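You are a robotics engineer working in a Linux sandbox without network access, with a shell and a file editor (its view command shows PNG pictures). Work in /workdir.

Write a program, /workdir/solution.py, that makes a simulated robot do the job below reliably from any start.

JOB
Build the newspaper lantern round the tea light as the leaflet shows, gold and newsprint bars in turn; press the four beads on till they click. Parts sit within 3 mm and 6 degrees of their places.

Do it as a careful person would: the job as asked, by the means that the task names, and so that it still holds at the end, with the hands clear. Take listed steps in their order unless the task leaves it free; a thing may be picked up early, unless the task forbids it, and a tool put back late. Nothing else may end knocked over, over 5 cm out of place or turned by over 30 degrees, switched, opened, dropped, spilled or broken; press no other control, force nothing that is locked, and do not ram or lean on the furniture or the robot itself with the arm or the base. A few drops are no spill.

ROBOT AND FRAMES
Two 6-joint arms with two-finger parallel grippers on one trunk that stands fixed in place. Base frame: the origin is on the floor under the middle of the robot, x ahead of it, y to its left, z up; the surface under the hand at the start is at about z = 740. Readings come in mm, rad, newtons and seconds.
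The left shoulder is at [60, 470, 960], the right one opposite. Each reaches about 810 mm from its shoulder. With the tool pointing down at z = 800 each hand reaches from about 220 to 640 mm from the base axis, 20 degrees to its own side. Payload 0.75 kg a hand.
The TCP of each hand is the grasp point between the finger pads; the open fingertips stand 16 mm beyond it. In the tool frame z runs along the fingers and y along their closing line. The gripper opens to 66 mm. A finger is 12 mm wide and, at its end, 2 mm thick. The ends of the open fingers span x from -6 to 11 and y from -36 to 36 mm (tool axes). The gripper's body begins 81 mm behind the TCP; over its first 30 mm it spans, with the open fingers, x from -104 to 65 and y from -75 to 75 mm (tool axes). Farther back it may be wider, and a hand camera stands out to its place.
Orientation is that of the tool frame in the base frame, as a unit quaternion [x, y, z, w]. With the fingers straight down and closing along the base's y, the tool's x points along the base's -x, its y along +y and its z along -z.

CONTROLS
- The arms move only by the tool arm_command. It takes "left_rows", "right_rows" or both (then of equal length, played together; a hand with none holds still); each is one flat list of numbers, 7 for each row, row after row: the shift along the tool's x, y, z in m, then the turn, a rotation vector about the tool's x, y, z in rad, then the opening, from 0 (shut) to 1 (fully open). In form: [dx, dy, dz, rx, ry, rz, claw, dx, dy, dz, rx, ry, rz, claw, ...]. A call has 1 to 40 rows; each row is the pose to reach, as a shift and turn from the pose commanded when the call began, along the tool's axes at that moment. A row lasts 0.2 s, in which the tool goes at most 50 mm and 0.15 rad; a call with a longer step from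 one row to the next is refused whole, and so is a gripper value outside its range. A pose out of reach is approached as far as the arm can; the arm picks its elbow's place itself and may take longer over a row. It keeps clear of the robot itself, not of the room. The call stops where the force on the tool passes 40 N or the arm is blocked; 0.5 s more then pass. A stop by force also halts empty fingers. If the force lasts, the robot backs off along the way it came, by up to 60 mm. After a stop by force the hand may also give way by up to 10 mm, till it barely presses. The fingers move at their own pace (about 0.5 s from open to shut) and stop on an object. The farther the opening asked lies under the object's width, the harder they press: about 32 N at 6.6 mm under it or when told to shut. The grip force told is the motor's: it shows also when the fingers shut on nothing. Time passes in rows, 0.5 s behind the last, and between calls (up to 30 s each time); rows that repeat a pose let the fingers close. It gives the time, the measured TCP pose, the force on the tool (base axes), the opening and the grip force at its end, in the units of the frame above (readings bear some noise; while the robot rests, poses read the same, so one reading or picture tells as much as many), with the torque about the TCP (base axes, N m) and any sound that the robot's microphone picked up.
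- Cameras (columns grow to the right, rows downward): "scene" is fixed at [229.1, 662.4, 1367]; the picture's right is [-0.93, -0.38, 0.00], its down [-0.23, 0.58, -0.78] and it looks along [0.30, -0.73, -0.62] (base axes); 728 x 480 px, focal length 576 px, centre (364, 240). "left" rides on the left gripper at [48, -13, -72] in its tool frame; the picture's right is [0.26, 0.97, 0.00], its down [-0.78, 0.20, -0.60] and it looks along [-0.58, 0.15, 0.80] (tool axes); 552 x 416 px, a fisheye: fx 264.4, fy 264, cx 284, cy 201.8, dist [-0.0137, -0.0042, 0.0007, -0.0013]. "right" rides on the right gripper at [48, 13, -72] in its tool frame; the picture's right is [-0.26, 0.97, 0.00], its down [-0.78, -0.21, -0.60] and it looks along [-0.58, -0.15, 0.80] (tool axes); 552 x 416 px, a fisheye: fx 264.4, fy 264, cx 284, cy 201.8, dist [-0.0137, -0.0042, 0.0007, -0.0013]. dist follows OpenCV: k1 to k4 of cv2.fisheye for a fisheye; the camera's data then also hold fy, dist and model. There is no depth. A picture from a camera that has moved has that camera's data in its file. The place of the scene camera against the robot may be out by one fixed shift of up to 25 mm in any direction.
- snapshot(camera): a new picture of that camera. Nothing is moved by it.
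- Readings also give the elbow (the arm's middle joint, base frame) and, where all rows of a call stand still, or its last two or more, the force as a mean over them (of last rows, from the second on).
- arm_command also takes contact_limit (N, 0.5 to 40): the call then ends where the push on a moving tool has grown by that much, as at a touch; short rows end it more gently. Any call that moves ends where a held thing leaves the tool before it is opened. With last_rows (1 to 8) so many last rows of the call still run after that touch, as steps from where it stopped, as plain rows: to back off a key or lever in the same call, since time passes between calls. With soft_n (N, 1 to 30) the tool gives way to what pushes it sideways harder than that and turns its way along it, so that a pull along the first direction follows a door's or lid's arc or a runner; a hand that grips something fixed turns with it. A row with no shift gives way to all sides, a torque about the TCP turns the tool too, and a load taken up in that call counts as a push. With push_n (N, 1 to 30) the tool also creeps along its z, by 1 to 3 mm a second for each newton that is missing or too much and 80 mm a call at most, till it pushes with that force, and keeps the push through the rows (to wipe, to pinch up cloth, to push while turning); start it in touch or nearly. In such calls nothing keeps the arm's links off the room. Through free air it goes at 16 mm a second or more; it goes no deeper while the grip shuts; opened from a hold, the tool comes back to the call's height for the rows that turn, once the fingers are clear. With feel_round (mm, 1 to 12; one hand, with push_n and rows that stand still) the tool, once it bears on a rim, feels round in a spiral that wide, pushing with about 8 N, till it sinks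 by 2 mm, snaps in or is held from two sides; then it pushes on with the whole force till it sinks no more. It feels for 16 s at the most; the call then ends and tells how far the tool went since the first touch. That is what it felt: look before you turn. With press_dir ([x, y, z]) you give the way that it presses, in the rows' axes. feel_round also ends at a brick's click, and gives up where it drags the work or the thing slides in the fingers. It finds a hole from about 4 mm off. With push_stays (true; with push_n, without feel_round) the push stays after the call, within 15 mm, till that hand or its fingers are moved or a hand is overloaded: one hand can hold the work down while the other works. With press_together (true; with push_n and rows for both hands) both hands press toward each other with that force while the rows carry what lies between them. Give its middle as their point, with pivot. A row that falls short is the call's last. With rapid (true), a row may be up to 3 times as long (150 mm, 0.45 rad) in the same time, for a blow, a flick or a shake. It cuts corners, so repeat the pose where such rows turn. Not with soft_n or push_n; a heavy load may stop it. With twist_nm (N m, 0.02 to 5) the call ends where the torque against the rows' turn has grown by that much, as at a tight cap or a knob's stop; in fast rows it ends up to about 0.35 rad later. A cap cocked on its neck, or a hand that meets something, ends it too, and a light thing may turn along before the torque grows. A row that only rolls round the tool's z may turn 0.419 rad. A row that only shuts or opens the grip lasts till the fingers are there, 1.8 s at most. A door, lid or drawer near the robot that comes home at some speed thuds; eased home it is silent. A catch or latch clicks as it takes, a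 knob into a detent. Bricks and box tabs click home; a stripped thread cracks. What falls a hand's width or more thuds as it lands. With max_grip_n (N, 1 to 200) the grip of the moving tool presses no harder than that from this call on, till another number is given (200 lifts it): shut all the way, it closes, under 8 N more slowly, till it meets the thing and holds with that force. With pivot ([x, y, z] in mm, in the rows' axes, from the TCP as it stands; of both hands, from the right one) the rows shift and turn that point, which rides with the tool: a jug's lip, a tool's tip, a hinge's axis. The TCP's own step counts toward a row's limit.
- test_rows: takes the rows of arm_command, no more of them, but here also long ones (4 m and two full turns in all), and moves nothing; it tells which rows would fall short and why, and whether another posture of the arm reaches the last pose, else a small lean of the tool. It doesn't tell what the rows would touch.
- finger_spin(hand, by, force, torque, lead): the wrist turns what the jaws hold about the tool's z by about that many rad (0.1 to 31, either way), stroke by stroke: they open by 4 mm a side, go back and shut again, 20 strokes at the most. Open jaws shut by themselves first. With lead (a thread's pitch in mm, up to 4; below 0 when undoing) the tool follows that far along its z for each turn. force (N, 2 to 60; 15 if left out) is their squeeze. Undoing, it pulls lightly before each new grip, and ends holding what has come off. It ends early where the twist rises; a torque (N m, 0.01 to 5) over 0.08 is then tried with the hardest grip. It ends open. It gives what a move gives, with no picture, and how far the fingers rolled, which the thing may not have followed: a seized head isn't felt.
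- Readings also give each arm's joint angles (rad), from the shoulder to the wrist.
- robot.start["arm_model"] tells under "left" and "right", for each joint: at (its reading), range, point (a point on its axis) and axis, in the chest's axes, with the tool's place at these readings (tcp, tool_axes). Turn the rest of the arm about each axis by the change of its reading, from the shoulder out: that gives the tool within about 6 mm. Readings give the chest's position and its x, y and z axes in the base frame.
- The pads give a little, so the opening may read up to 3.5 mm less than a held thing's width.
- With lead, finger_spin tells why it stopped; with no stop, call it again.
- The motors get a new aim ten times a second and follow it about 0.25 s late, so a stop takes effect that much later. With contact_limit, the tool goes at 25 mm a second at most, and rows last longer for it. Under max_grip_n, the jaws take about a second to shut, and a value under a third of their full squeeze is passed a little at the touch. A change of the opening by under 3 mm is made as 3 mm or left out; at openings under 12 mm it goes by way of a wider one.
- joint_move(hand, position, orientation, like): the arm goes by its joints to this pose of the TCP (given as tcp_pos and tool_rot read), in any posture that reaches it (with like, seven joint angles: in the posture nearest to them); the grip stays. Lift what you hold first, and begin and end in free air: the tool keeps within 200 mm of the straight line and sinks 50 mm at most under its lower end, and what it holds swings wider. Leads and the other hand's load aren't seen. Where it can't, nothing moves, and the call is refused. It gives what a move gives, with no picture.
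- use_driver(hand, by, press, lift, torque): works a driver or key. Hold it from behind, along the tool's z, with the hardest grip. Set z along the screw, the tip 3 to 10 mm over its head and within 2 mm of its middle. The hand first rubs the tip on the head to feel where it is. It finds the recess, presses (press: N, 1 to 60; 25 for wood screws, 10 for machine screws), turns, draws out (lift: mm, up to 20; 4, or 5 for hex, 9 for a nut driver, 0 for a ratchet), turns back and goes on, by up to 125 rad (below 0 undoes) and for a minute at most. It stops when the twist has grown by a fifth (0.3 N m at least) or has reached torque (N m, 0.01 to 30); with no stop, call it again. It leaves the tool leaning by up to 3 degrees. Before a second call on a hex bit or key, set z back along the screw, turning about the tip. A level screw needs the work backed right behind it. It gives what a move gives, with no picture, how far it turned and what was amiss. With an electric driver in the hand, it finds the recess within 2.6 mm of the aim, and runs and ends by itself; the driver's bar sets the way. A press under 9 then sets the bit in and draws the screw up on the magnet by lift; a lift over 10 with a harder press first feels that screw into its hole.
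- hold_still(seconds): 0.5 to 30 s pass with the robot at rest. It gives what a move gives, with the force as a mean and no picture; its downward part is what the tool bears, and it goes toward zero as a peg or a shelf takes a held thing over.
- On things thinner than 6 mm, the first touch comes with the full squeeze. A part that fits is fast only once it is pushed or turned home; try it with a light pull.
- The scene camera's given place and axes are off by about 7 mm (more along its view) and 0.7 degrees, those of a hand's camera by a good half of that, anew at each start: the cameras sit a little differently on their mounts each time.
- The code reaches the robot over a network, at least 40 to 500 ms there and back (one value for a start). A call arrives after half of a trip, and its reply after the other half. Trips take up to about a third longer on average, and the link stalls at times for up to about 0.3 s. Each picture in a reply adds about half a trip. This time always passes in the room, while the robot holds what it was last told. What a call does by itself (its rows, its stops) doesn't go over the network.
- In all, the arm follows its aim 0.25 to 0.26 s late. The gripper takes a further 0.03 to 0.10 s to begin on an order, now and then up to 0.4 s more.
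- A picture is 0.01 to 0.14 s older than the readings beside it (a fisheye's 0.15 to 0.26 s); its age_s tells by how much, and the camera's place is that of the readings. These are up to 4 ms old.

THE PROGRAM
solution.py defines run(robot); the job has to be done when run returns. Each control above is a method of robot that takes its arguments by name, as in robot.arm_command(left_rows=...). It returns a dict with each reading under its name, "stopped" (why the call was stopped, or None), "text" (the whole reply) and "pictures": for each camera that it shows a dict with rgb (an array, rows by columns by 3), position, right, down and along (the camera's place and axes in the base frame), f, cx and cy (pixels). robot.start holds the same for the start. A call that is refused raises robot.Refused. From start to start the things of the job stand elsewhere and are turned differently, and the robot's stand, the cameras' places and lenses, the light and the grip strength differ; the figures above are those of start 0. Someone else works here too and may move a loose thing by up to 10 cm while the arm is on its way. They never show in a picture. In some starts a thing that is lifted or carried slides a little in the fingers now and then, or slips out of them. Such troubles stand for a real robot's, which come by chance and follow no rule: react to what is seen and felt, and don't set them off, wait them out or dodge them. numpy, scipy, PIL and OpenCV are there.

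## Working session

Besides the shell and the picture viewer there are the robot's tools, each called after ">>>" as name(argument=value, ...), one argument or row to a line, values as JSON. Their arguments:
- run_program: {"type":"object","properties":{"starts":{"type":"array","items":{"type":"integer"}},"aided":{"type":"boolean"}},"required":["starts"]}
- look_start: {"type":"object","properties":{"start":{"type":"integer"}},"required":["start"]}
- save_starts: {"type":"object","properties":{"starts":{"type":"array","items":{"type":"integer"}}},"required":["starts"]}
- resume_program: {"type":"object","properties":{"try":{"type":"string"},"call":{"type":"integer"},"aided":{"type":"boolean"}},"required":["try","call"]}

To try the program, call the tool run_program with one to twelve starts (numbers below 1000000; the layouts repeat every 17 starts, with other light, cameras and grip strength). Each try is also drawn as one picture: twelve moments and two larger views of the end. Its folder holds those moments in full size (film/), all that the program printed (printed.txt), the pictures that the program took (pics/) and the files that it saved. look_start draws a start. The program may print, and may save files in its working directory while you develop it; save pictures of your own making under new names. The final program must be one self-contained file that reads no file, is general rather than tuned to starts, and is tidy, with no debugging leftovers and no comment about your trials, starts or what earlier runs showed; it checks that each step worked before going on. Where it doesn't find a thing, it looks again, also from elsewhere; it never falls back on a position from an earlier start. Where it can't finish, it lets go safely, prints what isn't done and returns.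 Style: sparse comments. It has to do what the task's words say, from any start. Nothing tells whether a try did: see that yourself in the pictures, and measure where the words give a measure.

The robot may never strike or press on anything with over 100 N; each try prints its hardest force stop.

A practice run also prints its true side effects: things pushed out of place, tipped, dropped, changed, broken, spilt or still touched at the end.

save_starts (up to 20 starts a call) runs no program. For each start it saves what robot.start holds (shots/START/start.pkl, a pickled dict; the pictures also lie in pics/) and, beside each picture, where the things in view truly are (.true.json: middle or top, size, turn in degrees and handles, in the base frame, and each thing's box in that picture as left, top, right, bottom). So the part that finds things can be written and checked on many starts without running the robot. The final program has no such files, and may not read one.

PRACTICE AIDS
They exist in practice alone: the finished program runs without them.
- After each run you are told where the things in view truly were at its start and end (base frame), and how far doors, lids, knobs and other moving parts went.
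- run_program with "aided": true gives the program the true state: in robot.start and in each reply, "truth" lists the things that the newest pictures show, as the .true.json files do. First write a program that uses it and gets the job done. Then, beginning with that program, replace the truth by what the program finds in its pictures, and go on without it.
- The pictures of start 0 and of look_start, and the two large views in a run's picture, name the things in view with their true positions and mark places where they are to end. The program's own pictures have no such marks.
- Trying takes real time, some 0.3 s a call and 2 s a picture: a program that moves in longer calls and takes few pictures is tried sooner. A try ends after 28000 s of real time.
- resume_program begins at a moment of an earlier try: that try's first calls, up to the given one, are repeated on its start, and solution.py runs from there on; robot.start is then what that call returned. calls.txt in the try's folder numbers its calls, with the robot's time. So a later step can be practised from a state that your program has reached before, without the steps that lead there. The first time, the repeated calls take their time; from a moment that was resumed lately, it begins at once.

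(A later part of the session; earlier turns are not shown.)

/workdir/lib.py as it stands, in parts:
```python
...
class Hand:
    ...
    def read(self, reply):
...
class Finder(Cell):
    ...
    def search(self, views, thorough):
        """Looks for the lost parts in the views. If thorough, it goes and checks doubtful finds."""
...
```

```bash
cd /workdir && cat aided.py x_part.py lg.sh build.py dev.py mont.py
```

```text
# dev scaffolding: truth, logging
import sys,pickle,time; sys.path.insert(0,'/workdir')
import lib
from lib import *
np.set_printoptions(precision=2,suppress=True,linewidth=200)
KIND={'gold bar':GOLD_BAR,'newsprint bar':NEWS_BAR,'bangle crown':CROWN,'battery tea light':LIGHT,'top bead':BEAD}
BYNAME={k.name:k for k in KIND.values()}
def truth(tr,S): return [(KIND[t['name']],pose(rz(np.radians(t['yaw'])),np.array(t['centre'])-S[:3,3]+[0,0,{LIGHT:-18}.get(KIND[t['name']],0)]),t['tilt']) for t in tr if t['name'] in KIND]
LOG=[None]; CUR=[None]
def flog(*a):
    if LOG[0]: print(*[round(float(x),2) if isinstance(x,(float,np.floating)) else (np.array(x) if isinstance(x,tuple) else x) for x in a],file=LOG[0],flush=True)
lib.log=flog
class Spy:
    def __init__(s,robot):
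        s.r=robot; s.Refused=robot.Refused; s.start=robot.start; s.truth=robot.start.get('truth',[]); s.n=0; s.t=robot.start.get('time_s',0); s.events=[]
        if s.t!=0 or 'left_width' not in s.start: s.start=pickle.load(open('/workdir/shots/0/start.pkl','rb'))
    def __getattr__(s,name):
        def f(**k):
            r=getattr(s.r,name)(**k); s.truth=r.get('truth',s.truth); s.n+=1; s.t=r.get('time_s',s.t)
            t=[l for l in r['text'].split('\n') if 'hear' in l]
            if t or r.get('stopped'): flog('  !!',s.n,name,r.get('stopped'),t); s.events.append((s.n,(r.get('stopped') or '')[:60],t))
            return r
        return f
SEATS=[s for k,ss in STEPS for s in ss]
HOLDS=[h for k in KINDS for h in k.holds]
class Pk(pickle.Pickler):
    def persistent_id(s,o):
        if isinstance(o,Kind): return ('k',o.name)
        if isinstance(o,Hold): return ('h',HOLDS.index(o))
        if isinstance(o,Spy): return ('r',0)
        if isinstance(o,View): return ('v',0)
        if isinstance(o,np.ndarray):
            for i,x in enumerate(SEATS):
                if x is o: return ('s',i)
class Up(pickle.Unpickler):
    def persistent_load(s,p): return {'k':lambda:BYNAME[p[1]],'h':lambda:HOLDS[p[1]],'r':lambda:s.robot,'v':lambda:None,'s':lambda:SEATS[p[1]]}[p[0]]()
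class Dev(Builder):
    """The real program; the truth, if there, is only logged."""
    def __init__(s,robot):
        LOG[0]=open('log.txt','w'); super().__init__(Spy(robot)); s.book=[]; s.t0=time.time(); s.S=None; s.notes=[]
        F=[t['centre'] for t in s.robot.truth if t['name']=='lantern foot']
        if F: s.S=shift(F[0][0],F[0][1],752)
    def say(s,part,P=None):
        P=part.place if P is None else P
        T=[t for t in truth(s.robot.truth,s.S) if t[0] is part.kind] if s.S is not None else []
        if not T: return ''
        k,p,t=min(T,key=lambda a:np.linalg.norm(a[1][:3,3]-P[:3,3])); return f"TRUE {p[:3,3]} yaw {np.degrees(yaw_of(p)):.0f} tilt {t}"
    def fit(s,part,*a,**k):
        f=super().fit(part,*a,**k); flog('     ',f.place[:3,3],s.say(part,f.place),'call',s.robot.n); return f
    def lies(s,part,*a):
        super().lies(part,*a); flog('  lies',part.kind.name,part.place[:3,3],'yaw %.0f tilt %.0f'%(np.degrees(yaw_of(part.place)),np.degrees(np.arccos(part.place[2,2].clip(-1,1)))),s.say(part))
    def lose(s,part,how):
        s.notes.append(f'{part.kind.name} {how} @{s.robot.n}'); flog('  lose',s.say(part)); super().lose(part,how)
    def look(s,h,*a):
        v=super().look(h,*a)
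        s.book.append(dict(n=s.robot.n if not a else 0,h=h.name,cam=dict(f=v.focal[0],fy=v.focal[1],cx=v.centre[0],cy=v.centre[1],dist=v.dist),camera=v.camera,tools=[x.tool for x in s.hands],widths=[x.width for x in s.hands],truth=s.robot.truth,S=s.S,foot=s.foot,parts=[(p.kind.name,p.place,p.hand and p.hand.name) for p in s.parts]))
        return v
    def advance(s,kind,seats):
        flog('----- call',s.robot.n,'sim %.0f real %.0f'%(s.robot.t,time.time()-s.t0)); s.dump(f'st{s.robot.n}.pkl'); s.save()
        super().advance(kind,seats)
    def dump(s,name):
        for h in s.hands: h.reply={k:v for k,v in h.reply.items() if k!='pictures'}
        with open(name,'wb') as f: Pk(f).dump(({k:v for k,v in s.__dict__.items() if k not in('book','t0')},s.robot.n))
    def restore(s,name):
        u=Up(open(name,'rb')); u.robot=s.robot; d,s.robot.n=u.load(); s.__dict__.update(d)
        for p in s.parts+s.lost: p.views=[]
    def save(s): pickle.dump(s.book,open('log.pkl','wb'))
    def prepare(s):
        for h in s.hands: s.calibrate(h); s.locate(h)
    def go(s,f):
        import traceback
        try: f(); print('END ok',end=' ')
        except (Trouble,s.robot.Refused) as t: print('GAVE UP',t,end=' ')
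        except Exception: print(traceback.format_exc()[-900:]); flog(traceback.format_exc())
        try: s.leave()
        finally: s.save()
        print('sim %.0f real %.0f'%(s.robot.t,time.time()-s.t0),s.notes)
import sys; sys.path.insert(0,'/workdir')
from aided import *
def run(robot):
    b=Dev(robot)
    def job():
        b.prepare(); b.survey(np.zeros(3))
        bars=[p for p in b.parts if p.kind in BARS]; L=STEPS[1][1]
        bars.sort(key=lambda p:-b.plans(p,L[1:],b.bulk())[0][0]-2*tilt_of(p.place)-awkward(p))
        for p in bars[2:]: p.misses=40
        STEPS[:]=[(bars[0].kind,L[:1]),(bars[1].kind,L[1:]),STEPS[-1]]
        b.build()
    b.go(job)
#!/bin/bash
# lg.sh run [from to]: condensed log
awk -v a=${2:-0} -v b=${3:-99999} '/^----- call/{n=$3} /call [0-9]+$/{n=$NF} {if(n>=a&&n<=b)print}' runs/$1/log.txt | grep -E "${4:-^-----|=====|shut|entered|placed|TROUBLE|hole in|release cost|set down|press|!!|study|lose|confirm|closer}" | sed 's/  */ /g' | cut -c1-170
import glob
src=''.join(open(f).read() for f in sorted(glob.glob('/workdir/src/*.py')))
open('/workdir/lib.py','w').write(src)
import pickle,glob,cv2,numpy as np
from mont import mont
np.set_printoptions(precision=2,suppress=True,linewidth=200)
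def load(run):
    tr,out=pickle.load(open(f'runs/{run}/data.pkl','rb'))
    fs=[f for f in sorted(glob.glob(f'runs/{run}/pics/*.png')) if not f.split('/')[-1].startswith('000')]
    for o,f in zip(out,fs):
        assert o['h'] in f
        o['cam']['rgb']=cv2.imread(f)[...,::-1].copy(); o['file']=f
    return tr,out
from lib import *
def campose(c): return pose(np.c_[c['right'],c['down'],c['along']],c['position'])
def draw(view,bodies=None,fits=(),scale=2):
    im=cv2.resize(view.rgb[...,::-1].astype('u1'),None,fx=scale,fy=scale,interpolation=cv2.INTER_CUBIC)
    def dots(P,col):
        for (x,y),c in zip((view.project(P)+0.5)*scale-0.5,col):
            if abs(x)<5000 and abs(y)<5000: cv2.circle(im,(int(round(x)),int(round(y))),1,c,-1)
    for solids,place in bodies or []:
        loc=carry(inv(place),view.camera[:3,3])
        for s in solids:
            p,_=s.outline(loc,1/70); dots(carry(place,p),[(255,0,255)]*len(p))
    for f in fits:
        if f.count: dots(f.edges[0].points,[(0,255,0) if g else (0,0,255) for g in f.good])
    return im
def calib(D,h):
    sights=[]
    for o in D:
        if o['tag']=='open' and o['h']==h:
            v=View(o['cam'],inv(o['M'])@campose(o['cam']))
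            ends=[finger(s,[(z,xs,np.add(ys,o['w']/2)) for z,xs,ys in FINGER_END]) for s in (-1,1)]
            sights.append((v,ends,[]))
    f=Fit(sights,pose(),[3]*3+[.005]*3,reaches=(25,10,4,4))
    return inv(f.place)@sights[0][0].camera, sights[0][0].camera, f
def located(run):
    tr,D=load(run); F=np.array([t['centre'] for t in tr if t['name']=='lantern foot'][0]); S=shift(F[0],F[1],752)
    mount={h:calib(D,h) for h in ('left','right')}
    for o in D:
        m,nom,_=mount[o['h']]
        o['read']=campose(o['cam'])@inv(nom); tool=inv(S)@o['read']
        v=View(o['cam'],tool@m)
        f=Fit([(v,BOARD+FOOT,finger_bodies(tool,o['w'])+[(TABLE_TOP,pose())])],pose(),[20,20,20,.1,.1,.1],reaches=(40,20,8,4,4))
        v.camera=inv(f.place)@v.camera; o['v']=v; o['fit']=f; o['tool']=inv(f.place)@tool; o['S']=S
    return tr,D,S
def rect(v,o,ex,ey,xs,ys):
    u,w=np.meshgrid(xs,ys); P=np.array(o,float)+u[...,None]*np.array(ex)+w[...,None]*np.array(ey)
    return cv2.remap(v.rgb,v.project(P).astype('f4'),None,cv2.INTER_CUBIC).clip(0,255).astype('u1')[...,::-1].copy()
def grid(im,xs,ys,d):
    for x in np.arange(np.ceil(xs.min()/d)*d,xs.max(),d):
        for y in np.arange(np.ceil(ys.min()/d)*d,ys.max(),d):
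            cv2.circle(im,(int(np.argmin(abs(xs-x))),int(np.argmin(abs(ys-y)))),1,(0,0,255) if abs(x*y)>1e-6 else (255,0,0),-1)
    return im

import sys, cv2, numpy as np
def mont(files, cols, out, scale=1.0, labels=None):
    ims=[cv2.imread(f) if isinstance(f,str) else f for f in files]
    h=max(i.shape[0] for i in ims); w=max(i.shape[1] for i in ims)
    rows=(len(ims)+cols-1)//cols
    M=np.zeros((rows*h,cols*w,3),np.uint8)
    for k,i in enumerate(ims):
        i=i.copy()
        if labels: cv2.putText(i,str(labels[k]),(5,20),0,0.7,(0,0,255),2)
        M[k//cols*h:k//cols*h+i.shape[0],k%cols*w:k%cols*w+i.shape[1]]=i
    if scale!=1: M=cv2.resize(M,None,fx=scale,fy=scale,interpolation=cv2.INTER_AREA if scale<1 else cv2.INTER_CUBIC)
    cv2.imwrite(out,M)
if __name__=='__main__':
    mont(sys.argv[4:],int(sys.argv[2]),sys.argv[1],float(sys.argv[3]),[f.split('/')[-1][:-4] for f in sys.argv[4:]])
```

```bash
cd /workdir && ./lg.sh 024_start25 | head -170
```

```text
----- call 24 sim 27 real 72
 study newsprint bar 1.45 [-125.6 0.8 7. -0. 0. 2.36]
===== newsprint bar 1.4 right 0 [-124.8 0.8 7. -0. 0. 2.35] [ 0. 0. -2.65 0.78 -0. 3.04]
 confirm 1.42 [-127.3 4.1 7. -0. 0. 2.35]
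 confirm 0.97 [-128.1 1.6 7. -0. 0. 2.31]
 confirm 1.02 [-127.3 2.4 7. -0. 0. 2.3]
 shut 4.7 [-1.3 1.28 0.11 -0.18 -0.39 0.02]
 release cost 0.3
 entered 0.76 65.49 73.0
----- call 65 sim 113 real 217
 placed 0.68 2.18
----- call 67 sim 113 real 220
 study newsprint bar 1.29 [ 95.2 -289.6 -5. -0. 0. 0.07]
===== newsprint bar 8.1 right 2 [ 95.2 -289.6 -5. -0. 0. 0.07] [42. 0. -3.53 -0. -0.2 -0. ]
 confirm 1.13 [ 95.34 -289.17 -5. -0. -0. 0.04]
 shut 16.4 [ 1.39 -1.56 0.65 0.48 0.05 1.49]
 release cost inf
 set down 1.3 [ 30. -125. 7.04 -0. 0. 0.52]
 lose TRUE [ 29. -121. 7.] yaw -149 tilt 0
TROUBLE a newsprint bar was set down
----- call 87 sim 153 real 274
===== newsprint bar 0.2 right 0 [ 28. -122. 7. -0. 0. 0.55] [ 0. 0. -4.03 0. -0.2 0. ]
 confirm 1.26 [ 28.91 -124.63 7. -0. -0. 0.54]
 confirm 1.15 [ 29.71 -123.73 7. -0. -0. 0.54]
 shut 4.2 [-0.2 0.26 1.03 0.02 0.47 -0.19]
 release cost 0.0
TROUBLE a newsprint bar is not as it should be in the fingers
----- call 112 sim 198 real 341
 release cost 0.2
 entered 2.56 63.83 73.0
 entered 2.78 63.57 73.0
 entered 2.84 62.89 73.0
TROUBLE a newsprint bar does not go into its place
----- call 159 sim 249 real 444
 release cost 0.5
TROUBLE a newsprint bar is not as it should be in the fingers
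----- call 173 sim 264 real 465
 release cost 0.5
TROUBLE a newsprint bar is not as it should be in the fingers
----- call 176 sim 266 real 470
 release cost 0.5
 set down 1.7 [ 30. -125. 7.83 0.04 -0. 0.57]
 lose TRUE [ 27. -128. 7.] yaw -150 tilt 0
TROUBLE a newsprint bar was set down
----- call 185 sim 281 real 486
===== newsprint bar 0.2 right 0 [ 26.8 -128. 7. -0. 0. 0.53] [ 0. 0. -4.03 0. -0.2 0. ]
 confirm 1.48 [ 26. -129.7 7. -0. 0. 0.53]
 confirm 1.16 [ 27.7 -131.4 7. -0. 0. 0.52]
 confirm 1.34 [ 27.7 -130.6 7. -0. 0. 0.49]
 shut 4.2 [-0.02 0.53 -1.12 0.34 0.24 1.52]
 release cost 0.0
 entered 2.66 64.0 73.0
 entered 2.6 65.37 73.0
 entered 2.16 65.33 73.0
----- call 255 sim 364 real 629
 placed 2.07 11.8
 lose TRUE [-42. 0. 25.] yaw -91 tilt 0
TROUBLE a newsprint bar did not stay in its place
----- call 268 sim 391 real 665
===== newsprint bar 0.4 right 0 [-42. -1.7 25. -0. 0. 1.56] [ 0. 0. -4.03 0. -0.2 0. ]
 confirm 1.16 [-41.49 -3.3 25. 0. 0. 1.56]
 confirm 1.1 [-41.49 -3.3 25. 0. 0. 1.58]
 shut 4.2 [ 0.99 0.54 -0.45 -0.19 -0.03 -0.71]
 release cost 0.0
TROUBLE a newsprint bar is not as it should be in the fingers
----- call 307 sim 456 real 756
 release cost 0.5
 entered 2.38 64.93 73.0
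----- call 322 sim 472 real 787
 placed 0.89 2.86
TROUBLE a newsprint bar is not home
----- call 329 sim 481 real 799
 placed 0.97 2.65
TROUBLE a newsprint bar is not home
----- call 336 sim 490 real 809
 placed 0.45 0.01
----- call 338 sim 490 real 811
===== bead 0.4 right 0 [ -27.2 -246. 7. 0. 0. 0. ] [ 0. 0. -3. 0. -0. 0.52]
 shut 16.4 [ 1.04 0.05 -0.1 -0.22 0.27 -0.02]
 hole in tool [-0.08 0.11 0.99] expected [ 0. -0. 1.]
 release cost 0.0
 !! 363 arm_command stopped in row 7 (right hand): the held thing left the tool; the commanded pose is now the measured one []
 lose TRUE [-41. -51. 93.] yaw -168 tilt 6
TROUBLE a bead slipped from the fingers
 !! 364 arm_command stopped in row 1 (right hand): the held thing left the tool; the commanded pose is now the measured one []
TROUBLE stopped in row 1 (right hand): the held thing left the tool; the commanded pose is now the measured one
----- call 371 sim 562 real 899
===== bead 0.4 right 0 [ 12.8 -266. 7. 0. 0. 0. ] [ 0. 0. -3. 0. -0. 0.52]
 shut 16.4 [-1.16 1.48 -1.33 0.09 0.21 -0.08]
 hole in tool [0. 1. 0.] expected [ 0. -0. 1.]
 release cost inf
 set down 6.4 [-120. 0. 12. -0.53 0.53 -1.51]
 lose TRUE [-88. 29. 9.] yaw -60 tilt 75
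TROUBLE a bead was set down
----- call 401 sim 644 real 996
===== bead 0.4 left 0 [-86.3 29.2 7. 0. 0. 0. ] [ 0.39 -0.22 -2.97 -0.04 -0.15 -0.52]
 shut 16.1 [ 0.53 -0.87 0.72 -0.06 0.54 -0.19]
 hole in tool [-0.27 0.82 0.49] expected [ 0.16 -0. 0.99]
 release cost 1.1
 entered 9.85 2.87 9.0
 entered 0.79 0.86 9.0
----- call 470 sim 749 real 1214
 placed 0.79 0.86
 lose TRUE [-29. 30. 36.] yaw 98 tilt 76
TROUBLE a bead did not stay in its place
----- call 481 sim 765 real 1234
===== bead 0.5 right 0 [ -86. -250.8 7. 0. 0. 0. ] [-0.39 -0.22 -2.97 -0.04 0.15 0.52]
 shut 16.4 [ 0.61 -0.46 -0.79 -0.17 0.48 0.12]
 hole in tool [-0.18 0.02 0.98] expected [-0.14 -0. 0.99]
 release cost 0.1
 !! 496 arm_command stopped in row 38 (left hand): the arm was blocked; the commanded pose is now the measured one []
TROUBLE stopped in row 38 (left hand): the arm was blocked; the commanded pose is now the measured one
----- call 496 sim 816 real 1297
 hole in tool [ 0.44 -0.07 0.9 ] expected [-0.18 0.02 0.98]
 release cost 0.1
 entered 4.53 10.16 9.0
 entered 5.32 13.36 9.0
TROUBLE a bead is not as it should be in the fingers
----- call 565 sim 922 real 1464
 hole in tool [0. 1. 0.] expected [ 0.44 -0.07 0.9 ]
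 release cost inf
 set down 6.4 [-120. -25. 15. -0.4 0.7 -2. ]
 lose TRUE [-99. -69. 8.] yaw 121 tilt 109
TROUBLE a bead was set down
----- call 590 sim 1000 real 1569
===== bead 0.4 right 0 [-98. -70. 7. 0. 0. 0.] [ 0. 0. -3. 0. -0. 1.05]
 confirm 0.79 [-89.1 -66.15 7. 0. 0. -0. ]
 shut 16.1 [ 1.32 1.16 -0.79 -0.89 -1.64 3.25]
 hole in tool [0. 1. 0.] expected [-0.03 -0. 1. ]
 release cost inf
 set down 6.1 [-120. -25. 12. -0.4 0.7 -2. ]
 lose TRUE [-101. -41. 8.] yaw 38 tilt 0
TROUBLE a bead was set down
----- call 629 sim 1108 real 1805
===== bead 0.4 right 0 [-100.3 -42. 7. 0. 0. 0. ] [ 0. 0. -3. 0. -0. 1.05]
 confirm 0.58 [-91.92 -43.58 7. 0. 0. 0. ]
 shut 16.1 [ 1.41 -0.72 -0.22 -0.7 -1.7 3.53]
 hole in tool [0.46 0.88 0.14] expected [-0.03 -0. 1. ]
 release cost inf
 set down 4.8 [-120. -0. 12. -0.09 0.47 -1.27]
 lose TRUE [-112. -21. 8.] yaw 62 tilt 155
TROUBLE a bead was set down
----- call 665 sim 1204 real 2016
 study bead 0.68 [ -10.5 -210.3 7. 0. 0. 0.52]
===== bead 5.6 right 0 [ -10.5 -210.3 7. 2.25 0.81 0. ] [ 0.77 -2.89 0.24 -1.06 -1.39 -0.98]
 shut 16.1 [-1.73 -1.24 1.67 -3.08 1.95 1.83]
 hole in tool [0.96 0.03 0.26] expected [ 0.99 -0. -0.11]
 release cost 0.2
 entered 0.82 11.59 9.0
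 entered 0.36 11.26 9.0
 entered 0.69 11.03 9.0
TROUBLE a bead does not go into its place
----- call 724 sim 1324 real 2317
 hole in tool [0.96 0.04 0.26] expected [0.96 0.03 0.26]
 release cost 0.2
 entered 0.07 11.19 9.0
 entered 0.29 10.89 9.0
 entered 0.5 10.83 9.0
TROUBLE a bead does not go into its place
----- call 762 sim 1389 real 2473
 hole in tool [-0.05 0.87 -0.5 ] expected [0.96 0.04 0.26]
 release cost inf
 set down 9.6 [ 5. -125. 15. -1.17 -0.28 0.4 ]
 lose TRUE [ -25. -118. 8.] yaw 75 tilt 112
TROUBLE a bead was set down
----- call 774 sim 1413 real 2513
 study bead 0.69 [ -28.8 -116.4 7. 0. 0. 0.52]
===== bead 5.8 right 0 [ -28.8 -116.4 7. -0.15 2.13 0. ] [ 2.89 0.77 0.24 0.22 -1.64 0.2 ]
 shut 16.1 [-1.47 0.62 1.6 -3.39 -0.63 1.72]
 hole in tool [1. 0.02 0.09] expected [ 1. -0. -0.07]
```

```bash
cd /workdir && ./lg.sh 024_start18 | head -150
```

```text
----- call 24 sim 30 real 79
 study newsprint bar 1.32 [-154.8 5.6 7. -0. 0. 1.51]
===== newsprint bar 1.4 right 0 [-154. 4.8 7. -0. 0. 1.51] [ 0. 0. -3.55 0. 0.3 0. ]
 confirm 1.52 [-153.42 5.51 7. -0. -0. 1.51]
 confirm 1.45 [-153.42 5.51 7. -0. -0. 1.51]
 shut 4.8 [ 0.6 0.09 1.75 -0.3 0.58 0.19]
 release cost 0.3
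 entered 3.43 71.46 73.0
 entered 1.1 64.27 73.0
----- call 66 sim 119 real 263
 placed 1.39 2.09
----- call 68 sim 119 real 267
 study newsprint bar 1.37 [-54. 268.3 7. -0. 0. 0.15]
===== newsprint bar 1.9 left 0 [-54. 268.3 7. -0. 0. 0.15] [-9. 0. -2.65 0. 0.5 0. ]
 shut 4.8 [-0.81 -0.23 -0.04 0.43 -0.26 -0.09]
 release cost 0.3
 entered 0.87 62.05 73.0
----- call 95 sim 174 real 343
 placed 0.67 1.42
----- call 97 sim 174 real 348
===== bead 0.4 right 0 [ 51.6 -264.8 7. 0. 0. 0. ] [ 0. 0. -3. 0. -0. 0.26]
 shut 16.8 [ 0.7 0.14 1.17 -0.03 0.4 -0.34]
 hole in tool [0.19 0.13 0.97] expected [ 0.01 -0. 1. ]
 release cost 0.0
 entered 3.73 8.48 9.0
 entered 1.83 5.01 9.0
----- call 163 sim 273 real 504
 placed 0.09 2.98
 !! 173 arm_command None ['heard: snap']
 press [ 5 10] True [-1.57 -0.42 -1.06] [6.0, 4.8, 20.3]
----- call 175 sim 291 real 526
 study bead 0.62 [ 107.1 -317.2 -5. 0. 0. 0. ]
===== bead 0.4 right 0 [ 107.1 -317.2 -5. 0. 0. 0. ] [ 0.43 0.12 -2.97 0.02 -0.15 0.26]
 shut 14.0 [-1.59 0.47 -1.93 0.05 0.02 0.28]
 hole in tool [0. 1. 0.] expected [ 0.15 -0. 0.99]
 release cost inf
 set down 6.4 [-120. 0. 15. -0.4 0.7 -2. ]
 lose TRUE [-69. -11. 8.] yaw 107 tilt 131
TROUBLE a bead was set down
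----- call 212 sim 394 real 655
===== bead 0.6 left 0 [-40. 142. 7. 0. 0. 0.] [ 0.89 0. -2.87 0. -0.3 0. ]
 shut 16.8 [-0.9 0.5 -0.57 -0.27 -0.12 0.05]
 hole in tool [ 0.37 -0.01 0.93] expected [ 0.29 -0. 0.96]
 release cost 0.0
 entered 0.19 2.8 9.0
----- call 250 sim 470 real 760
 placed 0.71 4.0
 !! 261 arm_command None ['heard: snap']
 press [ 5 10] True [-0.27 -0.34 1.11] [4.4, 5.8, 20.5]
----- call 263 sim 493 real 785
===== bead 1.2 right 0 [-67.5 -12. 7. 0. 0. 0. ] [ 1.3 -0. -2.7 -0.7 0. 3.06]
 shut 16.0 [-2.47 0.73 -1.84 -0.02 -0.42 -0.11]
 hole in tool [ 0.68 0.36 -0.64] expected [-0.44 -0. 0.9 ]
 release cost inf
 set down 10.0 [-120. 0. 9. 0.57 1.38 -0.82]
 lose TRUE [-121. 4. 9.] yaw -155 tilt 75
TROUBLE a bead was set down
----- call 294 sim 582 real 890
 study bead 0.49 [-122. 4. 7. -0. -0. -1.59]
===== bead 3.0 right 0 [-122. 4. 7. 0.58 1.38 -0.82] [ 2.51 0.67 -1.49 1.46 0.19 -2.52]
 !! 316 arm_command stopped in row 1 (right hand): the force on the tool passed its limit at 40 N (the readings are from after the stop); the commanded pose is now the me
 shut 19.5 [ 1.06 4.12 1.34 -1.6 0.34 0.22]
 lose TRUE [-117. 7. 9.] yaw -157 tilt 75
TROUBLE a bead was not caught
----- call 322 sim 644 real 994
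 study bead 0.67 [-99.2 -8. 7. 0. 0. 1.39]
===== bead 5.8 right 0 [-99.2 -8. 7. -1.6 -1.69 -0. ] [-2.11 2.11 0.24 1.84 -0.76 1.7 ]
 shut 16.8 [-3.42 1.86 2.99 -1.04 0.67 -1.34]
 hole in tool [ 0.98 -0.13 -0.12] expected [ 1. -0. -0.09]
 release cost 0.5
 entered 2.26 9.31 9.0
 entered 3.79 9.67 9.0
TROUBLE a bead is not as it should be in the fingers
----- call 414 sim 795 real 1193
 hole in tool [ 0.96 -0.12 -0.24] expected [ 0.98 -0.13 -0.12]
 release cost inf
 set down 6.2 [ 30. -125. 9. -0.79 0.67 1.59]
 lose TRUE [ 38. -91. 8.] yaw -172 tilt 112
TROUBLE a bead was set down
----- call 426 sim 818 real 1221
 study bead 0.64 [ 38. -90. 7. 0. 0. 1.7]
===== bead 2.2 right 0 [ 38. -90. 7. -0.79 0.64 1.59] [ 2.27 -0.61 -1.86 -0.12 -0.89 -0.24]
 shut 16.5 [-0.73 3.78 3.94 -1.09 1.58 -0.87]
 hole in tool [0. 1. 0.] expected [ 0.8 -0. 0.6]
 release cost inf
 set down 5.9 [-120. 25. 9. -0.4 0.7 -2. ]
 lose TRUE [-128. 13. 8.] yaw -139 tilt 131
TROUBLE a bead was set down
----- call 470 sim 930 real 1341
 study bead 0.66 [-128.8 12.8 7. 0. 0. 1.09]
===== bead 5.8 right 0 [-128.8 12.8 7. -1.86 -1.4 -0. ] [-1.5 2.59 0.24 1.66 -0.96 1.53]
 shut 16.0 [-2.99 0.45 0.78 -0.82 0.72 -1.27]
 hole in tool [ 0.94 -0.3 -0.19] expected [ 1. -0. -0.09]
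 release cost inf
 set down 6.3 [-120. 0. 9. 0.06 0.91 -0.12]
 lose TRUE [-101. -2. 8.] yaw 59 tilt 155
TROUBLE a bead was set down
----- call 507 sim 1019 real 1443
 study bead 0.63 [129.7 -24. -5. 0. 0. 0. ]
===== bead 11.8 right 1 [129.7 -24. -5. 0. 0. 0. ] [ 0.53 1.43 -2.58 0.48 -0.23 0.19]
 shut 16.0 [ 1.49 -1.71 4.81 1.19 1. -0.07]
 hole in tool [ 0.03 -0.26 0.97] expected [ 0.28 -0.43 0.86]
 release cost 0.0
 entered 1.92 13.86 9.0
 entered 0.67 6.42 9.0
----- call 558 sim 1118 real 1568
 placed 0.55 3.17
 press [ 5 10] False [-1.78 -1.33 0.81] [11.3, 7.7, 10.2]
 press [14] False [-2.07 -1.49 -0. ] [13.7, 10.9, 13.9]
 !! 570 arm_command None ['heard: snap']
 press [18] True [-2.62 -1.48 -0.52] [15.8, 11.4, 19.2]
----- call 572 sim 1140 real 1593
 study bead 0.55 [-101.1 -4.8 7. 0. 0. 1.55]
===== bead 42.8 right 0 [-101.1 -4.8 7. -1.79 -2.14 -0. ] [-2.07 2.07 0.68 0.7 1.7 -0.56]
 confirm 0.57 [-92.75 -12.95 7. 0. 0. 1.72]
 confirm 0.68 [-85.25 -15.45 7. 0. 0. 1.72]
 confirm 0.67 [-85.25 -22.95 7. 0. 0. 1.72]
 !! 594 arm_command stopped in row 1 (right hand): the force on the tool passed its limit at 40 N (the readings are from after the stop); the commanded pose is now the me
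 shut 0.0 [-0.69 -5.4 3.81 0.2 -0.68 -1.84]
 lose TRUE [-102. 5. 8.] yaw 88 tilt 133
TROUBLE a bead was not caught
----- call 600 sim 1206 real 1689
 study bead 0.69 [-101.2 5.2 7. -0. -0. -2.19]
===== bead 41.4 right 0 [-101.2 5.2 7. 0.96 -2.19 -0. ] [-2.54 -1.46 -0.66 -0.35 1.32 0.44]
 confirm 0.52 [-91.28 7.68 7. -0. -0. -2.19]
 confirm 0.56 [-86.28 5.18 7. -0. -0. -2.19]
 confirm 0.64 [-81.28 7.68 7. -0. -0. -2.19]
 shut 0.0 [ 8.17 1.73 10.44 0.25 0.83 -1.63]
 lose TRUE [-108. -6. 8.] yaw 125 tilt 131
TROUBLE a bead was not caught
----- call 624 sim 1254 real 1767
 study bead 0.69 [-109.7 -7.7 7. 0. 0. 0.08]
===== bead 43.5 right 0 [-109.7 -7.7 7. -2.3 -0.25 -0. ] [ 0.77 2.89 0.24 1.06 -1.39 0.98]
 shut 16.0 [-6.22 3.74 6.87 -0.32 1.04 -1.32]
 hole in tool [0. 1. 0.] expected [ 1. -0. -0.1]
 release cost inf
 set down 5.2 [-120. 0. 9. -0.4 0.7 -2. ]
 lose TRUE [-113. 4. 8.] yaw 46 tilt 155
TROUBLE a bead was set down
----- call 671 sim 1382 real 1993
 study bead 0.61 [-113.6 4. 7. 0. 0. -0.76]
===== bead 49.7 right 0 [-113.6 4. 7. 2.5 -1.2 0. ] [-0. -2.92 0.68 -1.38 1.38 1.09]
 confirm 0.51 [-104.15 9.46 7. 0. 0. -0.87]
 confirm 0.59 [-101.12 10.2 7. 0. 0. -0.87]
 shut 0.0 [ 8.24 4.41 8.38 -0.25 1.3 -1.09]
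 lose TRUE [-117. 2. 8.] yaw 37 tilt 155
TROUBLE a bead was not caught
----- call 699 sim 1456 real 2102
 study bead 0.68 [-118. 1.2 7. 0. 0. 2.54]
===== bead 51.1 right 0 [-118. 1.2 7. 0.87 2.6 0. ] [-1.62 0.43 2.49 0.33 2.53 -0.1 ]
```

```bash
cd /workdir && ls runs/024_start25 | grep -v '^st' ; sed -n 488,498p runs/024_start25/calls.txt | cut -c1-260; ./lg.sh 024_start25 350 366 . | head -60; echo; ./lg.sh 024_start25 485 497 . | head -40
```

```text
calls.txt
film
film.png
log.pkl
log.txt
pics
printed.txt
solution.py
488 783.3 s arm_command
489 784.5 s arm_command
490 789.0 s arm_command
491 793.8 s arm_command
492 798.4 s arm_command
493 798.5 s snapshot
494 803.1 s arm_command
495 807.7 s arm_command
496 815.9 s arm_command
497 816.9 s joint_move
498 824.1 s arm_command
 [-108.53 -0.01 149.22] TRUE [-109. -2. 148.] yaw 19 tilt 86 call 352
 hole 1.12 0.96
 hole in tool [-0.08 0.11 0.99] expected [ 0. -0. 1.]
 release cost 0.0
 vantage left 1.21 [ 0.57 0.72 1.76 1.92 1.06 -0.05]
 look left [ 1.67 -1.06 -0.74 -0.22 -0.13 0.35] 0.88 269
 look right [ 0.42 0.31 0.2 -0.21 0. 0.07] 0.86 245
 fit bead [ 0.27 0.3 4.19 0. -0. -0. ] 0.79 26
 [-42.07 -40.14 115.53] TRUE [-42. -41. 117.] yaw 1 tilt 4 call 357
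 foot [-0.06 0.14 -0.02 0. 0.01 -0.29] part [ -42.07 -40.14 115.53 -0.28 0.02 -149.46]
 settle [ 0.22 1.25 -0.31]
 settle [-0.84 -0.95 -1.14]
 settle [0.13 0.03 1.39]
 look left [-0.67 0.14 0.06 -0.05 -0.11 -0.01] 0.74 240
 look right [-0.23 0.15 0.05 -0. -0.01 -0.03] 0.88 252
 fit bead [ 1.26 0.92 2.35 -0. 0. 0. ] 0.9 38
 [-42.11 -41.59 105.83] TRUE [-41. -41. 105.] yaw 1 tilt 4 call 362
 foot [-0.36 0.02 0.06 -0.01 -0. -0.74] part [ -42.11 -41.59 105.83 -0.12 0.27 -149.32]
 offset [ 0.82 16.77]
 !! 363 arm_command stopped in row 7 (right hand): the held thing left the tool; the commanded pose is now the measured one []
 lose TRUE [-41. -51. 93.] yaw -168 tilt 6
TROUBLE a bead slipped from the fingers
 !! 364 arm_command stopped in row 1 (right hand): the held thing left the tool; the commanded pose is now the measured one []
TROUBLE stopped in row 1 (right hand): the held thing left the tool; the commanded pose is now the measured one
 vantage right 0.38 [ 1. 0.64 1.22 -0.25 1.45 -0.44]
 look right [-0.81 -0.77 0.76 -0.39 -0.43 -0.07] 0.98 235
 vantage right 0.52 [ 1.21 0.69 1.17 -0.36 1.04 -1.7 ]
 look right [ 0.82 0.78 -0.55 -0.26 -0.07 0.82] 0.85 194
 find bead 0.63 [ -8. -212. 7. 0. 0. 0.]
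 fit bead [-0.78 -0.26 -0.42 0. -0. 0. ] 1.0 13

 [ -84.58 -249.87 6.99] TRUE [ -86. -250. 8.] yaw -162 tilt 0 call 487
 shut 16.4 [ 0.61 -0.46 -0.79 -0.17 0.48 0.12]
 vantage left 0.81 [ 0.55 0.62 1.91 1.88 1.23 -0.92]
 look left [ 0.04 -0.44 -1.42 -0.35 0.06 0.03] 0.76 155
 fit bead [ 1.45 -1.88 0.52 0. 0. 0. ] 0.48 10
 [-102.33 -0.26 145.94] TRUE [-103. 0. 144.] yaw 176 tilt 94 call 493
 hole 1.32 0.99
 hole in tool [-0.18 0.02 0.98] expected [-0.14 -0. 0.99]
 release cost 0.1
 vantage left 1.27 [ 1.37 0.79 1.68 -1.87 1.12 -0.62]
 !! 496 arm_command stopped in row 38 (left hand): the arm was blocked; the commanded pose is now the measured one []
TROUBLE stopped in row 38 (left hand): the arm was blocked; the commanded pose is now the measured one
----- call 496 sim 816 real 1297
 vantage left 0.71 [ 0.7 0.53 2.2 2.47 1.18 -2.08]
 look left [-0.43 -0.3 0.06 0.18 -0.09 0.03] 0.64 60
 fit bead [-2.26 -0.99 0.65 0. 0. 0. ] 0.65 11
```

```bash
cd /workdir && sed -n 392,403p runs/024_start23/calls.txt | cut -c1-260; ./lg.sh 024_start23 385 402 . | head -60
```

```text
392 752.7 s snapshot
393 753.8 s arm_command
394 755.1 s arm_command
395 759.7 s arm_command
396 764.9 s arm_command
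397 769.8 s arm_command
398 769.9 s snapshot
399 775.0 s arm_command
400 783.4 s arm_command
401 788.9 s arm_command
402 789.8 s joint_move
403 795.1 s arm_command
 [-89.91 11.5 6.31] TRUE [-90. 13. 8.] yaw 33 tilt 0 call 385
 hole -0.0 0.34
 fit bead [-0.94 1.7 -0.03 0. 0. -0. ] 1.0 5
 [-90.94 12.9 6.97] TRUE [-90. 13. 8.] yaw 33 tilt 0 call 385
 lies bead [-90. 11.2 7. ] yaw 0 tilt 0 TRUE [-90. 13. 8.] yaw 33 tilt 0
 find bead 0.19 [262.5 6.5 -5. 0. 0. 0. ]
----- call 385 sim 740 real 1030
===== bead 0.5 right 0 [ -17.2 -188.8 7. 0. 0. 0. ] [ 0.39 -0.22 -2.97 -0.04 -0.15 -0.52]
 look right [-1.96 -1.62 -2.33 0.17 0.2 -0.11] 0.96 102
 fit bead [ 1.24 0.41 -0.01 -0. -0. 0. ] 1.0 26
 [ -15.96 -188.39 6.99] TRUE [ -17. -188. 8.] yaw -58 tilt 0 call 387
 settle [ 2.51 -0.11 0.91]
 settle [-0.51 0.64 -0.45]
 look right [ 0.76 0.53 1.93 -0.16 0.08 -0. ] 0.99 70
 fit bead [ 0.32 -0.55 -0. -0. -0. 0. ] 1.0 35
 [ -15.65 -188.94 6.98] TRUE [ -17. -188. 8.] yaw -58 tilt 0 call 390
 settle [-1.07 -0.4 -0.34]
 look right [ 0.03 0.09 0.06 -0.01 -0.02 0. ] 0.97 70
 fit bead [-0.04 0.1 -0.01 -0. 0. 0. ] 1.0 35
 [ -15.69 -188.85 6.98] TRUE [ -17. -188. 8.] yaw -58 tilt 0 call 392
 shut 16.3 [-0.41 0.57 -0.52 0.12 -0.01 -0.21]
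 vantage left 0.81 [ 0.76 0.52 1.96 2.11 0.92 -1.85]
 look left [ 0.74 -0.75 -0.45 -0.08 0.71 -0.03] 0.96 136
 fit bead [-0.23 0.5 -0.98 0. 0. 0. ] 0.72 13
 [-109.2 1.36 150.56] TRUE [-109. -2. 149.] yaw 178 tilt 93 call 398
 hole 1.53 0.99
 hole in tool [-0.04 0.12 0.99] expected [ 0.15 -0. 0.99]
 release cost 0.2
 vantage left 1.62 [ 1.32 0.99 1.07 -1.57 1.13 -0.53]
 !! 401 arm_command stopped in row 24 (left hand): the force on the tool passed its limit at 40 N (the readings are from after the stop) (hand on the other arm); the comm
TROUBLE stopped in row 24 (left hand): the force on the tool passed its limit at 40 N (the readings are from after the stop) (hand on the other arm); the commanded pose i
----- call 401 sim 789 real 1083
 vantage left 0.68 [ 0.76 0.53 1.96 2.13 0.92 -1.87]
 look left [-0.54 0.2 0.12 -0.06 -0.08 0.01] 0.63 85
 fit bead [-0.2 -0.18 -0.6 0. 0. 0. ] 0.69 9
```

```bash
cd /workdir && cat > an1.py <<'E'
import re,sys
for run in sys.argv[1:]:
    L=open(f'runs/{run}/log.txt').read().split('\n'); kind=None; hand=None
    for i,l in enumerate(L):
        if l.startswith('====='): kind=l.split()[1]; hand=re.search('left|right',l).group(0)
        if ('entered' in l or 'left the tool' in l) and kind=='bead':
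            T=[x for x in L[max(0,i-25):i] if 'TRUE' in x and 'call' in x][-2:]
            F=[x for x in L[max(0,i-25):i] if x.startswith('  foot')][-2:]
            print(run[-7:],hand,re.sub(' +',' ',l)[:50])
            for t,f in zip(T,F): print('      ',re.sub(' +',' ',t),'| foot',re.sub(' +',' ',f.split('part')[0][7:]))
E
python an1.py 024_start19 024_start23 024_start25 024_start18 | cut -c1-150 | head -120
```

```text
start19 right  entered 3.34 9.64 9.0
        [-41.22 -41.57 103.28] TRUE [-41. -41. 103.] yaw -162 tilt 11 call 112 | foot [-0.19 -0.1 0.01 -0. -0. 0.17] 
        [-40.15 -39.35 98.65] TRUE [-39. -39. 98.] yaw -159 tilt 7 call 115 | foot [-0.11 -0.02 0.01 -0. -0. 0.16] 
start19 right  entered 0.52 4.07 9.0
        [-41.25 -41.81 103.06] TRUE [-41. -41. 102.] yaw -159 tilt 9 call 121 | foot [-0.08 0.04 -0. -0.01 -0. 0.14] 
        [-41.41 -41.62 93.08] TRUE [-41. -41. 92.] yaw -154 tilt 10 call 124 | foot [ 0.15 0.08 0.01 -0. 0. 0.15] 
start19 left  entered 0.31 3.63 9.0
        [-42.67 42.51 102.09] TRUE [-43. 42. 101.] yaw 75 tilt 5 call 218 | foot [-0.02 -0.09 -0.05 0.01 0.01 -0.03] 
        [-41.77 42.11 92.6 ] TRUE [-42. 42. 92.] yaw 74 tilt 4 call 221 | foot [-0.01 -0.11 -0.04 0.01 0.01 -0.02] 
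start19 right  entered 1.06 7.61 9.0
        [ 42.73 -42.27 101.15] TRUE [ 42. -42. 101.] yaw -24 tilt 3 call 291 | foot [-0.16 -0.01 -0.04 0. 0.01 -0.13] 
        [ 43.34 -40.67 96.53] TRUE [ 43. -40. 96.] yaw -24 tilt 3 call 294 | foot [ 0.45 0.03 -0.07 0. 0.02 0.5 ] 
start19 right  entered 1.77 2.89 9.0
        [ 42.76 -41.62 100.91] TRUE [ 43. -41. 100.] yaw -23 tilt 3 call 301 | foot [ 0.2 0.02 -0.05 -0. 0.01 0.4 ] 
        [ 44.12 -40.76 91.91] TRUE [ 44. -41. 92.] yaw -23 tilt 2 call 304 | foot [ 0.29 -0.03 0.05 0.01 0.02 0.44] 
start19 left  entered 1.7 6.49 9.0
        [ 41.71 42.71 102.46] TRUE [ 41. 43. 104.] yaw 18 tilt 3 call 405 | foot [-0.2 -0.04 -0.02 0. 0. 0.06] 
        [42.61 40.47 95.46] TRUE [42. 41. 97.] yaw 19 tilt 3 call 408 | foot [-0.04 0.02 -0.02 -0. 0.01 0.03] 
start23 right  entered 0.67 3.38 9.0
        [-42.48 -42.18 102.81] TRUE [-42. -41. 102.] yaw 110 tilt 8 call 241 | foot [-0.44 -0.17 0.05 -0. -0.01 -0.42] 
        [-41.83 -42.03 92.41] TRUE [-42. -41. 92.] yaw 110 tilt 7 call 244 | foot [-0.27 -0.1 0.03 -0. -0.01 -0.28] 
start23 right  entered 0.45 3.06 9.0
        [-42.89 41.84 103.18] TRUE [-43. 41. 103.] yaw 108 tilt 8 call 329 | foot [-0.03 -0.05 -0.1 -0.01 0. 0.05] 
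        [-42.4 42.34 91.96] TRUE [-43. 42. 92.] yaw 113 tilt 2 call 332 | foot [-0.07 0.04 -0.1 -0.01 0. 0.09] 
start23 right  entered 3.77 9.91 9.0
        [ 41.88 -43.05 101.49] TRUE [ 42. -43. 101.] yaw 73 tilt 12 call 432 | foot [-0.24 0.36 -0.03 -0.01 -0.01 0.39] 
        [ 45.75 -40.29 98.93] TRUE [ 46. -40. 99.] yaw 73 tilt 13 call 435 | foot [-0.16 0.32 0.01 -0. -0.01 0.41] 
start23 right  entered 4.82 10.25 9.0
        [ 41.88 -41.83 101.98] TRUE [ 42. -42. 102.] yaw 74 tilt 13 call 452 | foot [-0.23 0.37 -0.01 -0.01 -0.01 0.43] 
        [ 45.32 -44.83 99.24] TRUE [ 46. -45. 99.] yaw 77 tilt 11 call 455 | foot [-0.11 0.51 -0.01 -0.01 -0.01 0.47] 
start25 right  !! 363 arm_command stopped in row 7 (right hand):
        [-42.07 -40.14 115.53] TRUE [-42. -41. 117.] yaw 1 tilt 4 call 357 | foot [-0.06 0.14 -0.02 0. 0.01 -0.29] 
        [-42.11 -41.59 105.83] TRUE [-41. -41. 105.] yaw 1 tilt 4 call 362 | foot [-0.36 0.02 0.06 -0.01 -0. -0.74] 
start25 right  !! 364 arm_command stopped in row 1 (right hand):
        [-42.07 -40.14 115.53] TRUE [-42. -41. 117.] yaw 1 tilt 4 call 357 | foot [-0.06 0.14 -0.02 0. 0.01 -0.29] 
        [-42.11 -41.59 105.83] TRUE [-41. -41. 105.] yaw 1 tilt 4 call 362 | foot [-0.36 0.02 0.06 -0.01 -0. -0.74] 
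start25 right TROUBLE stopped in row 1 (right hand): the held th
        [-42.07 -40.14 115.53] TRUE [-42. -41. 117.] yaw 1 tilt 4 call 357 | foot [-0.06 0.14 -0.02 0. 0.01 -0.29] 
        [-42.11 -41.59 105.83] TRUE [-41. -41. 105.] yaw 1 tilt 4 call 362 | foot [-0.36 0.02 0.06 -0.01 -0. -0.74] 
start25 left  entered 9.85 2.87 9.0
        [-44.47 42.26 103.18] TRUE [-44. 43. 103.] yaw -59 tilt 8 call 442 | foot [ 0.15 -0.33 0.07 -0. 0. 0.07] 
        [-40.62 51.26 91.92] TRUE [-40. 51. 92.] yaw -76 tilt 24 call 445 | foot [-0.01 -0.3 0.05 0. -0. 0.23] 
start25 left  entered 0.79 0.86 9.0
        [-41.86 42.69 101.55] TRUE [-42. 42. 102.] yaw -77 tilt 23 call 464 | foot [-0.07 0.09 -0.01 -0. 0. -0.03] 
        [-41.82 41.35 89.85] TRUE [-42. 42. 90.] yaw -76 tilt 23 call 467 | foot [-0.19 0.03 -0.01 0. 0. -0.05] 
start25 right  entered 4.53 10.16 9.0
        [-41.27 -40.09 102.29] TRUE [-41. -41. 102.] yaw -107 tilt 15 call 529 | foot [ 0.31 0.12 0. -0. 0. 0.19] 
        [-39.83 -37.92 99.15] TRUE [-40. -38. 99.] yaw -107 tilt 15 call 532 | foot [ 0.03 0.17 -0.02 -0. 0. 0.23] 
start25 right  entered 5.32 13.36 9.0
        [-41.85 -40.91 101.82] TRUE [-42. -42. 101.] yaw -108 tilt 15 call 540 | foot [ 0.06 0.04 -0.02 0. 0. 0.16] 
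        [-40.07 -37.04 102.33] TRUE [-40. -38. 102.] yaw -107 tilt 16 call 543 | foot [-0.12 0.12 -0.03 0. 0. 0.16] 
start25 right  entered 0.82 11.59 9.0
        [-42.88 -42.58 101.77] TRUE [-43. -43. 102.] yaw -137 tilt 2 call 702 | foot [-0.14 0.15 -0.03 -0. 0. 0.25] 
        [-42.55 -41.42 100.59] TRUE [-43. -42. 101.] yaw -137 tilt 3 call 705 | foot [-0.1 0.26 -0. -0.01 0. 0.26] 
start25 right  entered 0.36 11.26 9.0
        [-42.29 -42.55 104.12] TRUE [-42. -43. 104.] yaw -137 tilt 3 call 711 | foot [-0.25 0.23 -0.03 -0. 0. 0.23] 
        [-42.22 -42.29 100.22] TRUE [-42. -43. 101.] yaw -137 tilt 3 call 714 | foot [-0.27 0.24 -0.04 -0. 0. 0.29] 
start25 right  entered 0.69 11.03 9.0
        [-42.88 -42.4 103.14] TRUE [-43. -43. 103.] yaw -137 tilt 2 call 720 | foot [-0.2 0.2 -0.03 -0. 0. 0.25] 
        [-42.71 -41.84 99.99] TRUE [-43. -43. 100.] yaw -137 tilt 3 call 723 | foot [-0.1 0.17 -0.04 0. 0. 0.1 ] 
start25 right  entered 0.07 11.19 9.0
        [-41.95 -42.83 101.88] TRUE [-41. -43. 102.] yaw -136 tilt 2 call 740 | foot [-0.06 0.11 -0.01 0. 0. -0.01] 
        [-42.12 -41.86 100.17] TRUE [-41. -43. 100.] yaw -136 tilt 3 call 743 | foot [-0.15 0.25 -0.02 -0. 0. 0.05] 
start25 right  entered 0.29 10.89 9.0
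        [-42.37 -42.54 103.19] TRUE [-42. -43. 103.] yaw -136 tilt 2 call 748 | foot [ 0.04 0.1 -0.01 0. 0. -0.05] 
        [-42.14 -41.66 99.87] TRUE [-42. -42. 100.] yaw -136 tilt 3 call 751 | foot [-0.07 0.07 -0.02 0. 0. 0.01] 
start25 right  entered 0.5 10.83 9.0
        [-42.04 -41.12 102.84] TRUE [-41. -42. 103.] yaw -136 tilt 2 call 758 | foot [ 0.05 0.09 -0.01 0. 0. 0.01] 
        [-41.78 -41.39 99.81] TRUE [-41. -42. 100.] yaw -136 tilt 3 call 761 | foot [-0.09 0.26 -0.03 -0. 0. 0.15] 
start25 right  entered 2.8 9.35 9.0
        [-42.77 -42.55 102.1 ] TRUE [-42. -42. 102.] yaw 88 tilt 3 call 813 | foot [-0.15 0.41 -0.02 -0. 0. 0.15] 
        [-42.51 -39.13 98.33] TRUE [-42. -39. 99.] yaw 87 tilt 3 call 816 | foot [-0.24 0.07 -0.02 -0. 0. -0.01] 
start25 right  entered 2.46 1.43 9.0
        [-42.82 -42.47 103.93] TRUE [-42. -42. 104.] yaw 87 tilt 3 call 823 | foot [-0.23 0.12 -0.02 -0. 0. -0.01] 
        [-43.85 -40.33 90.42] TRUE [-43. -40. 91.] yaw 87 tilt 3 call 826 | foot [ 0.24 0.58 -0.02 -0. 0. 0.11] 
start25 right  !! 1051 arm_command stopped in row 1 (right hand)
start25 right TROUBLE stopped in row 1 (right hand): the held th
start25 right  entered 1.01 13.29 9.0
        [ 43.92 42.55 102.47] TRUE [ 44. 41. 102.] yaw -175 tilt 33 call 1142 | foot [ 0.67 -0.03 0.08 0.01 -0.01 -0.3 ] 
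        [ 44.39 42.19 102.39] TRUE [ 44. 42. 102.] yaw -176 tilt 35 call 1145 | foot [ 1.18 0.11 0.1 0. -0.01 -0.37] 
start25 right  entered 4.72 11.94 9.0
        [ 42.36 42.92 103.07] TRUE [ 41. 43. 104.] yaw 174 tilt 21 call 1156 | foot [ 0.04 0.04 0.01 -0. -0. 0.14] 
        [ 45.76 45.33 100.97] TRUE [ 45. 45. 102.] yaw 176 tilt 22 call 1159 | foot [ 0.46 -0.04 0.04 0. -0. -0.11] 
start25 right  entered 3.5 12.32 9.0
        [ 42.79 43.13 102.63] TRUE [ 42. 43. 103.] yaw 177 tilt 22 call 1164 | foot [ 0.35 0.03 0.01 -0. 0.01 0.46] 
        [ 45.59 44.39 101.38] TRUE [ 45. 44. 102.] yaw 178 tilt 23 call 1167 | foot [ 0.92 0.13 0.05 -0. -0. -0.08] 
start18 right  entered 3.73 8.48 9.0
        [-42.1 -41.51 102.29] TRUE [-41. -41. 102.] yaw 57 tilt 11 call 133 | foot [-0.03 0.03 -0.01 -0. -0.01 -0.04] 
        [-39.37 -39.28 97.46] TRUE [-38. -39. 97.] yaw 54 tilt 22 call 136 | foot [ 0.07 0.02 -0.01 -0. -0.01 -0.04] 
start18 right  entered 1.83 5.01 9.0
        [-41.72 -43.3 102.38] TRUE [-40. -43. 101.] yaw 54 tilt 24 call 157 | foot [ 0.05 0.18 -0.03 -0. -0. 0. ] 
        [-40.71 -40.81 94. ] TRUE [-40. -40. 93.] yaw 54 tilt 23 call 160 | foot [-0.01 -0.07 -0.01 0. -0. 0.2 ] 
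start18 left  entered 0.19 2.8 9.0
        [-42.19 42.25 102.08] TRUE [-42. 42. 102.] yaw -102 tilt 4 call 245 | foot [-0. -0.04 -0.02 -0. -0. 0.23] 
        [-42.07 41.75 91.77] TRUE [-42. 41. 92.] yaw -103 tilt 1 call 248 | foot [-0.08 0. -0.03 -0. -0. 0.15] 
start18 right  entered 2.26 9.31 9.0
        [ 43.21 -40.9 102.22] TRUE [ 44. -40. 102.] yaw 135 tilt 6 call 374 | foot [0.05 0.09 0.01 0. 0. 0.11] 
        [ 44.27 -41.24 98.3 ] TRUE [ 45. -40. 99.] yaw 135 tilt 5 call 377 | foot [-0.02 0.03 -0.01 0. 0. 0.16] 
start18 right  entered 3.79 9.67 9.0
        [ 41.86 -40.54 100.83] TRUE [ 43. -39. 101.] yaw 136 tilt 4 call 398 | foot [-0.04 0.09 0. 0. 0. 0.18] 
        [ 44.91 -39.3 98.64] TRUE [ 46. -39. 98.] yaw 136 tilt 2 call 401 | foot [-0.01 0.09 -0.03 -0. 0. 0.12] 
start18 right  entered 1.92 13.86 9.0
        [ 41.73 -42.92 113.99] TRUE [ 43. -42. 113.] yaw -159 tilt 9 call 542 | foot [ 0.02 0.08 0.02 -0.01 -0.01 -0.07] 
        [ 42.5 -40.11 102.88] TRUE [ 44. -39. 102.] yaw -159 tilt 9 call 545 | foot [ 0.04 0.05 0.01 -0.01 -0.01 -0.03] 
start18 right  entered 0.67 6.42 9.0
        [ 41.36 -42.12 108.88] TRUE [ 43. -41. 108.] yaw -159 tilt 9 call 552 | foot [ 0.05 0.03 0.01 -0.01 -0.01 -0.01] 
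        [ 42.21 -41.36 95.44] TRUE [ 43. -40. 94.] yaw -159 tilt 8 call 555 | foot [-0.02 0.02 0.01 -0.01 -0.01 -0.02] 
```

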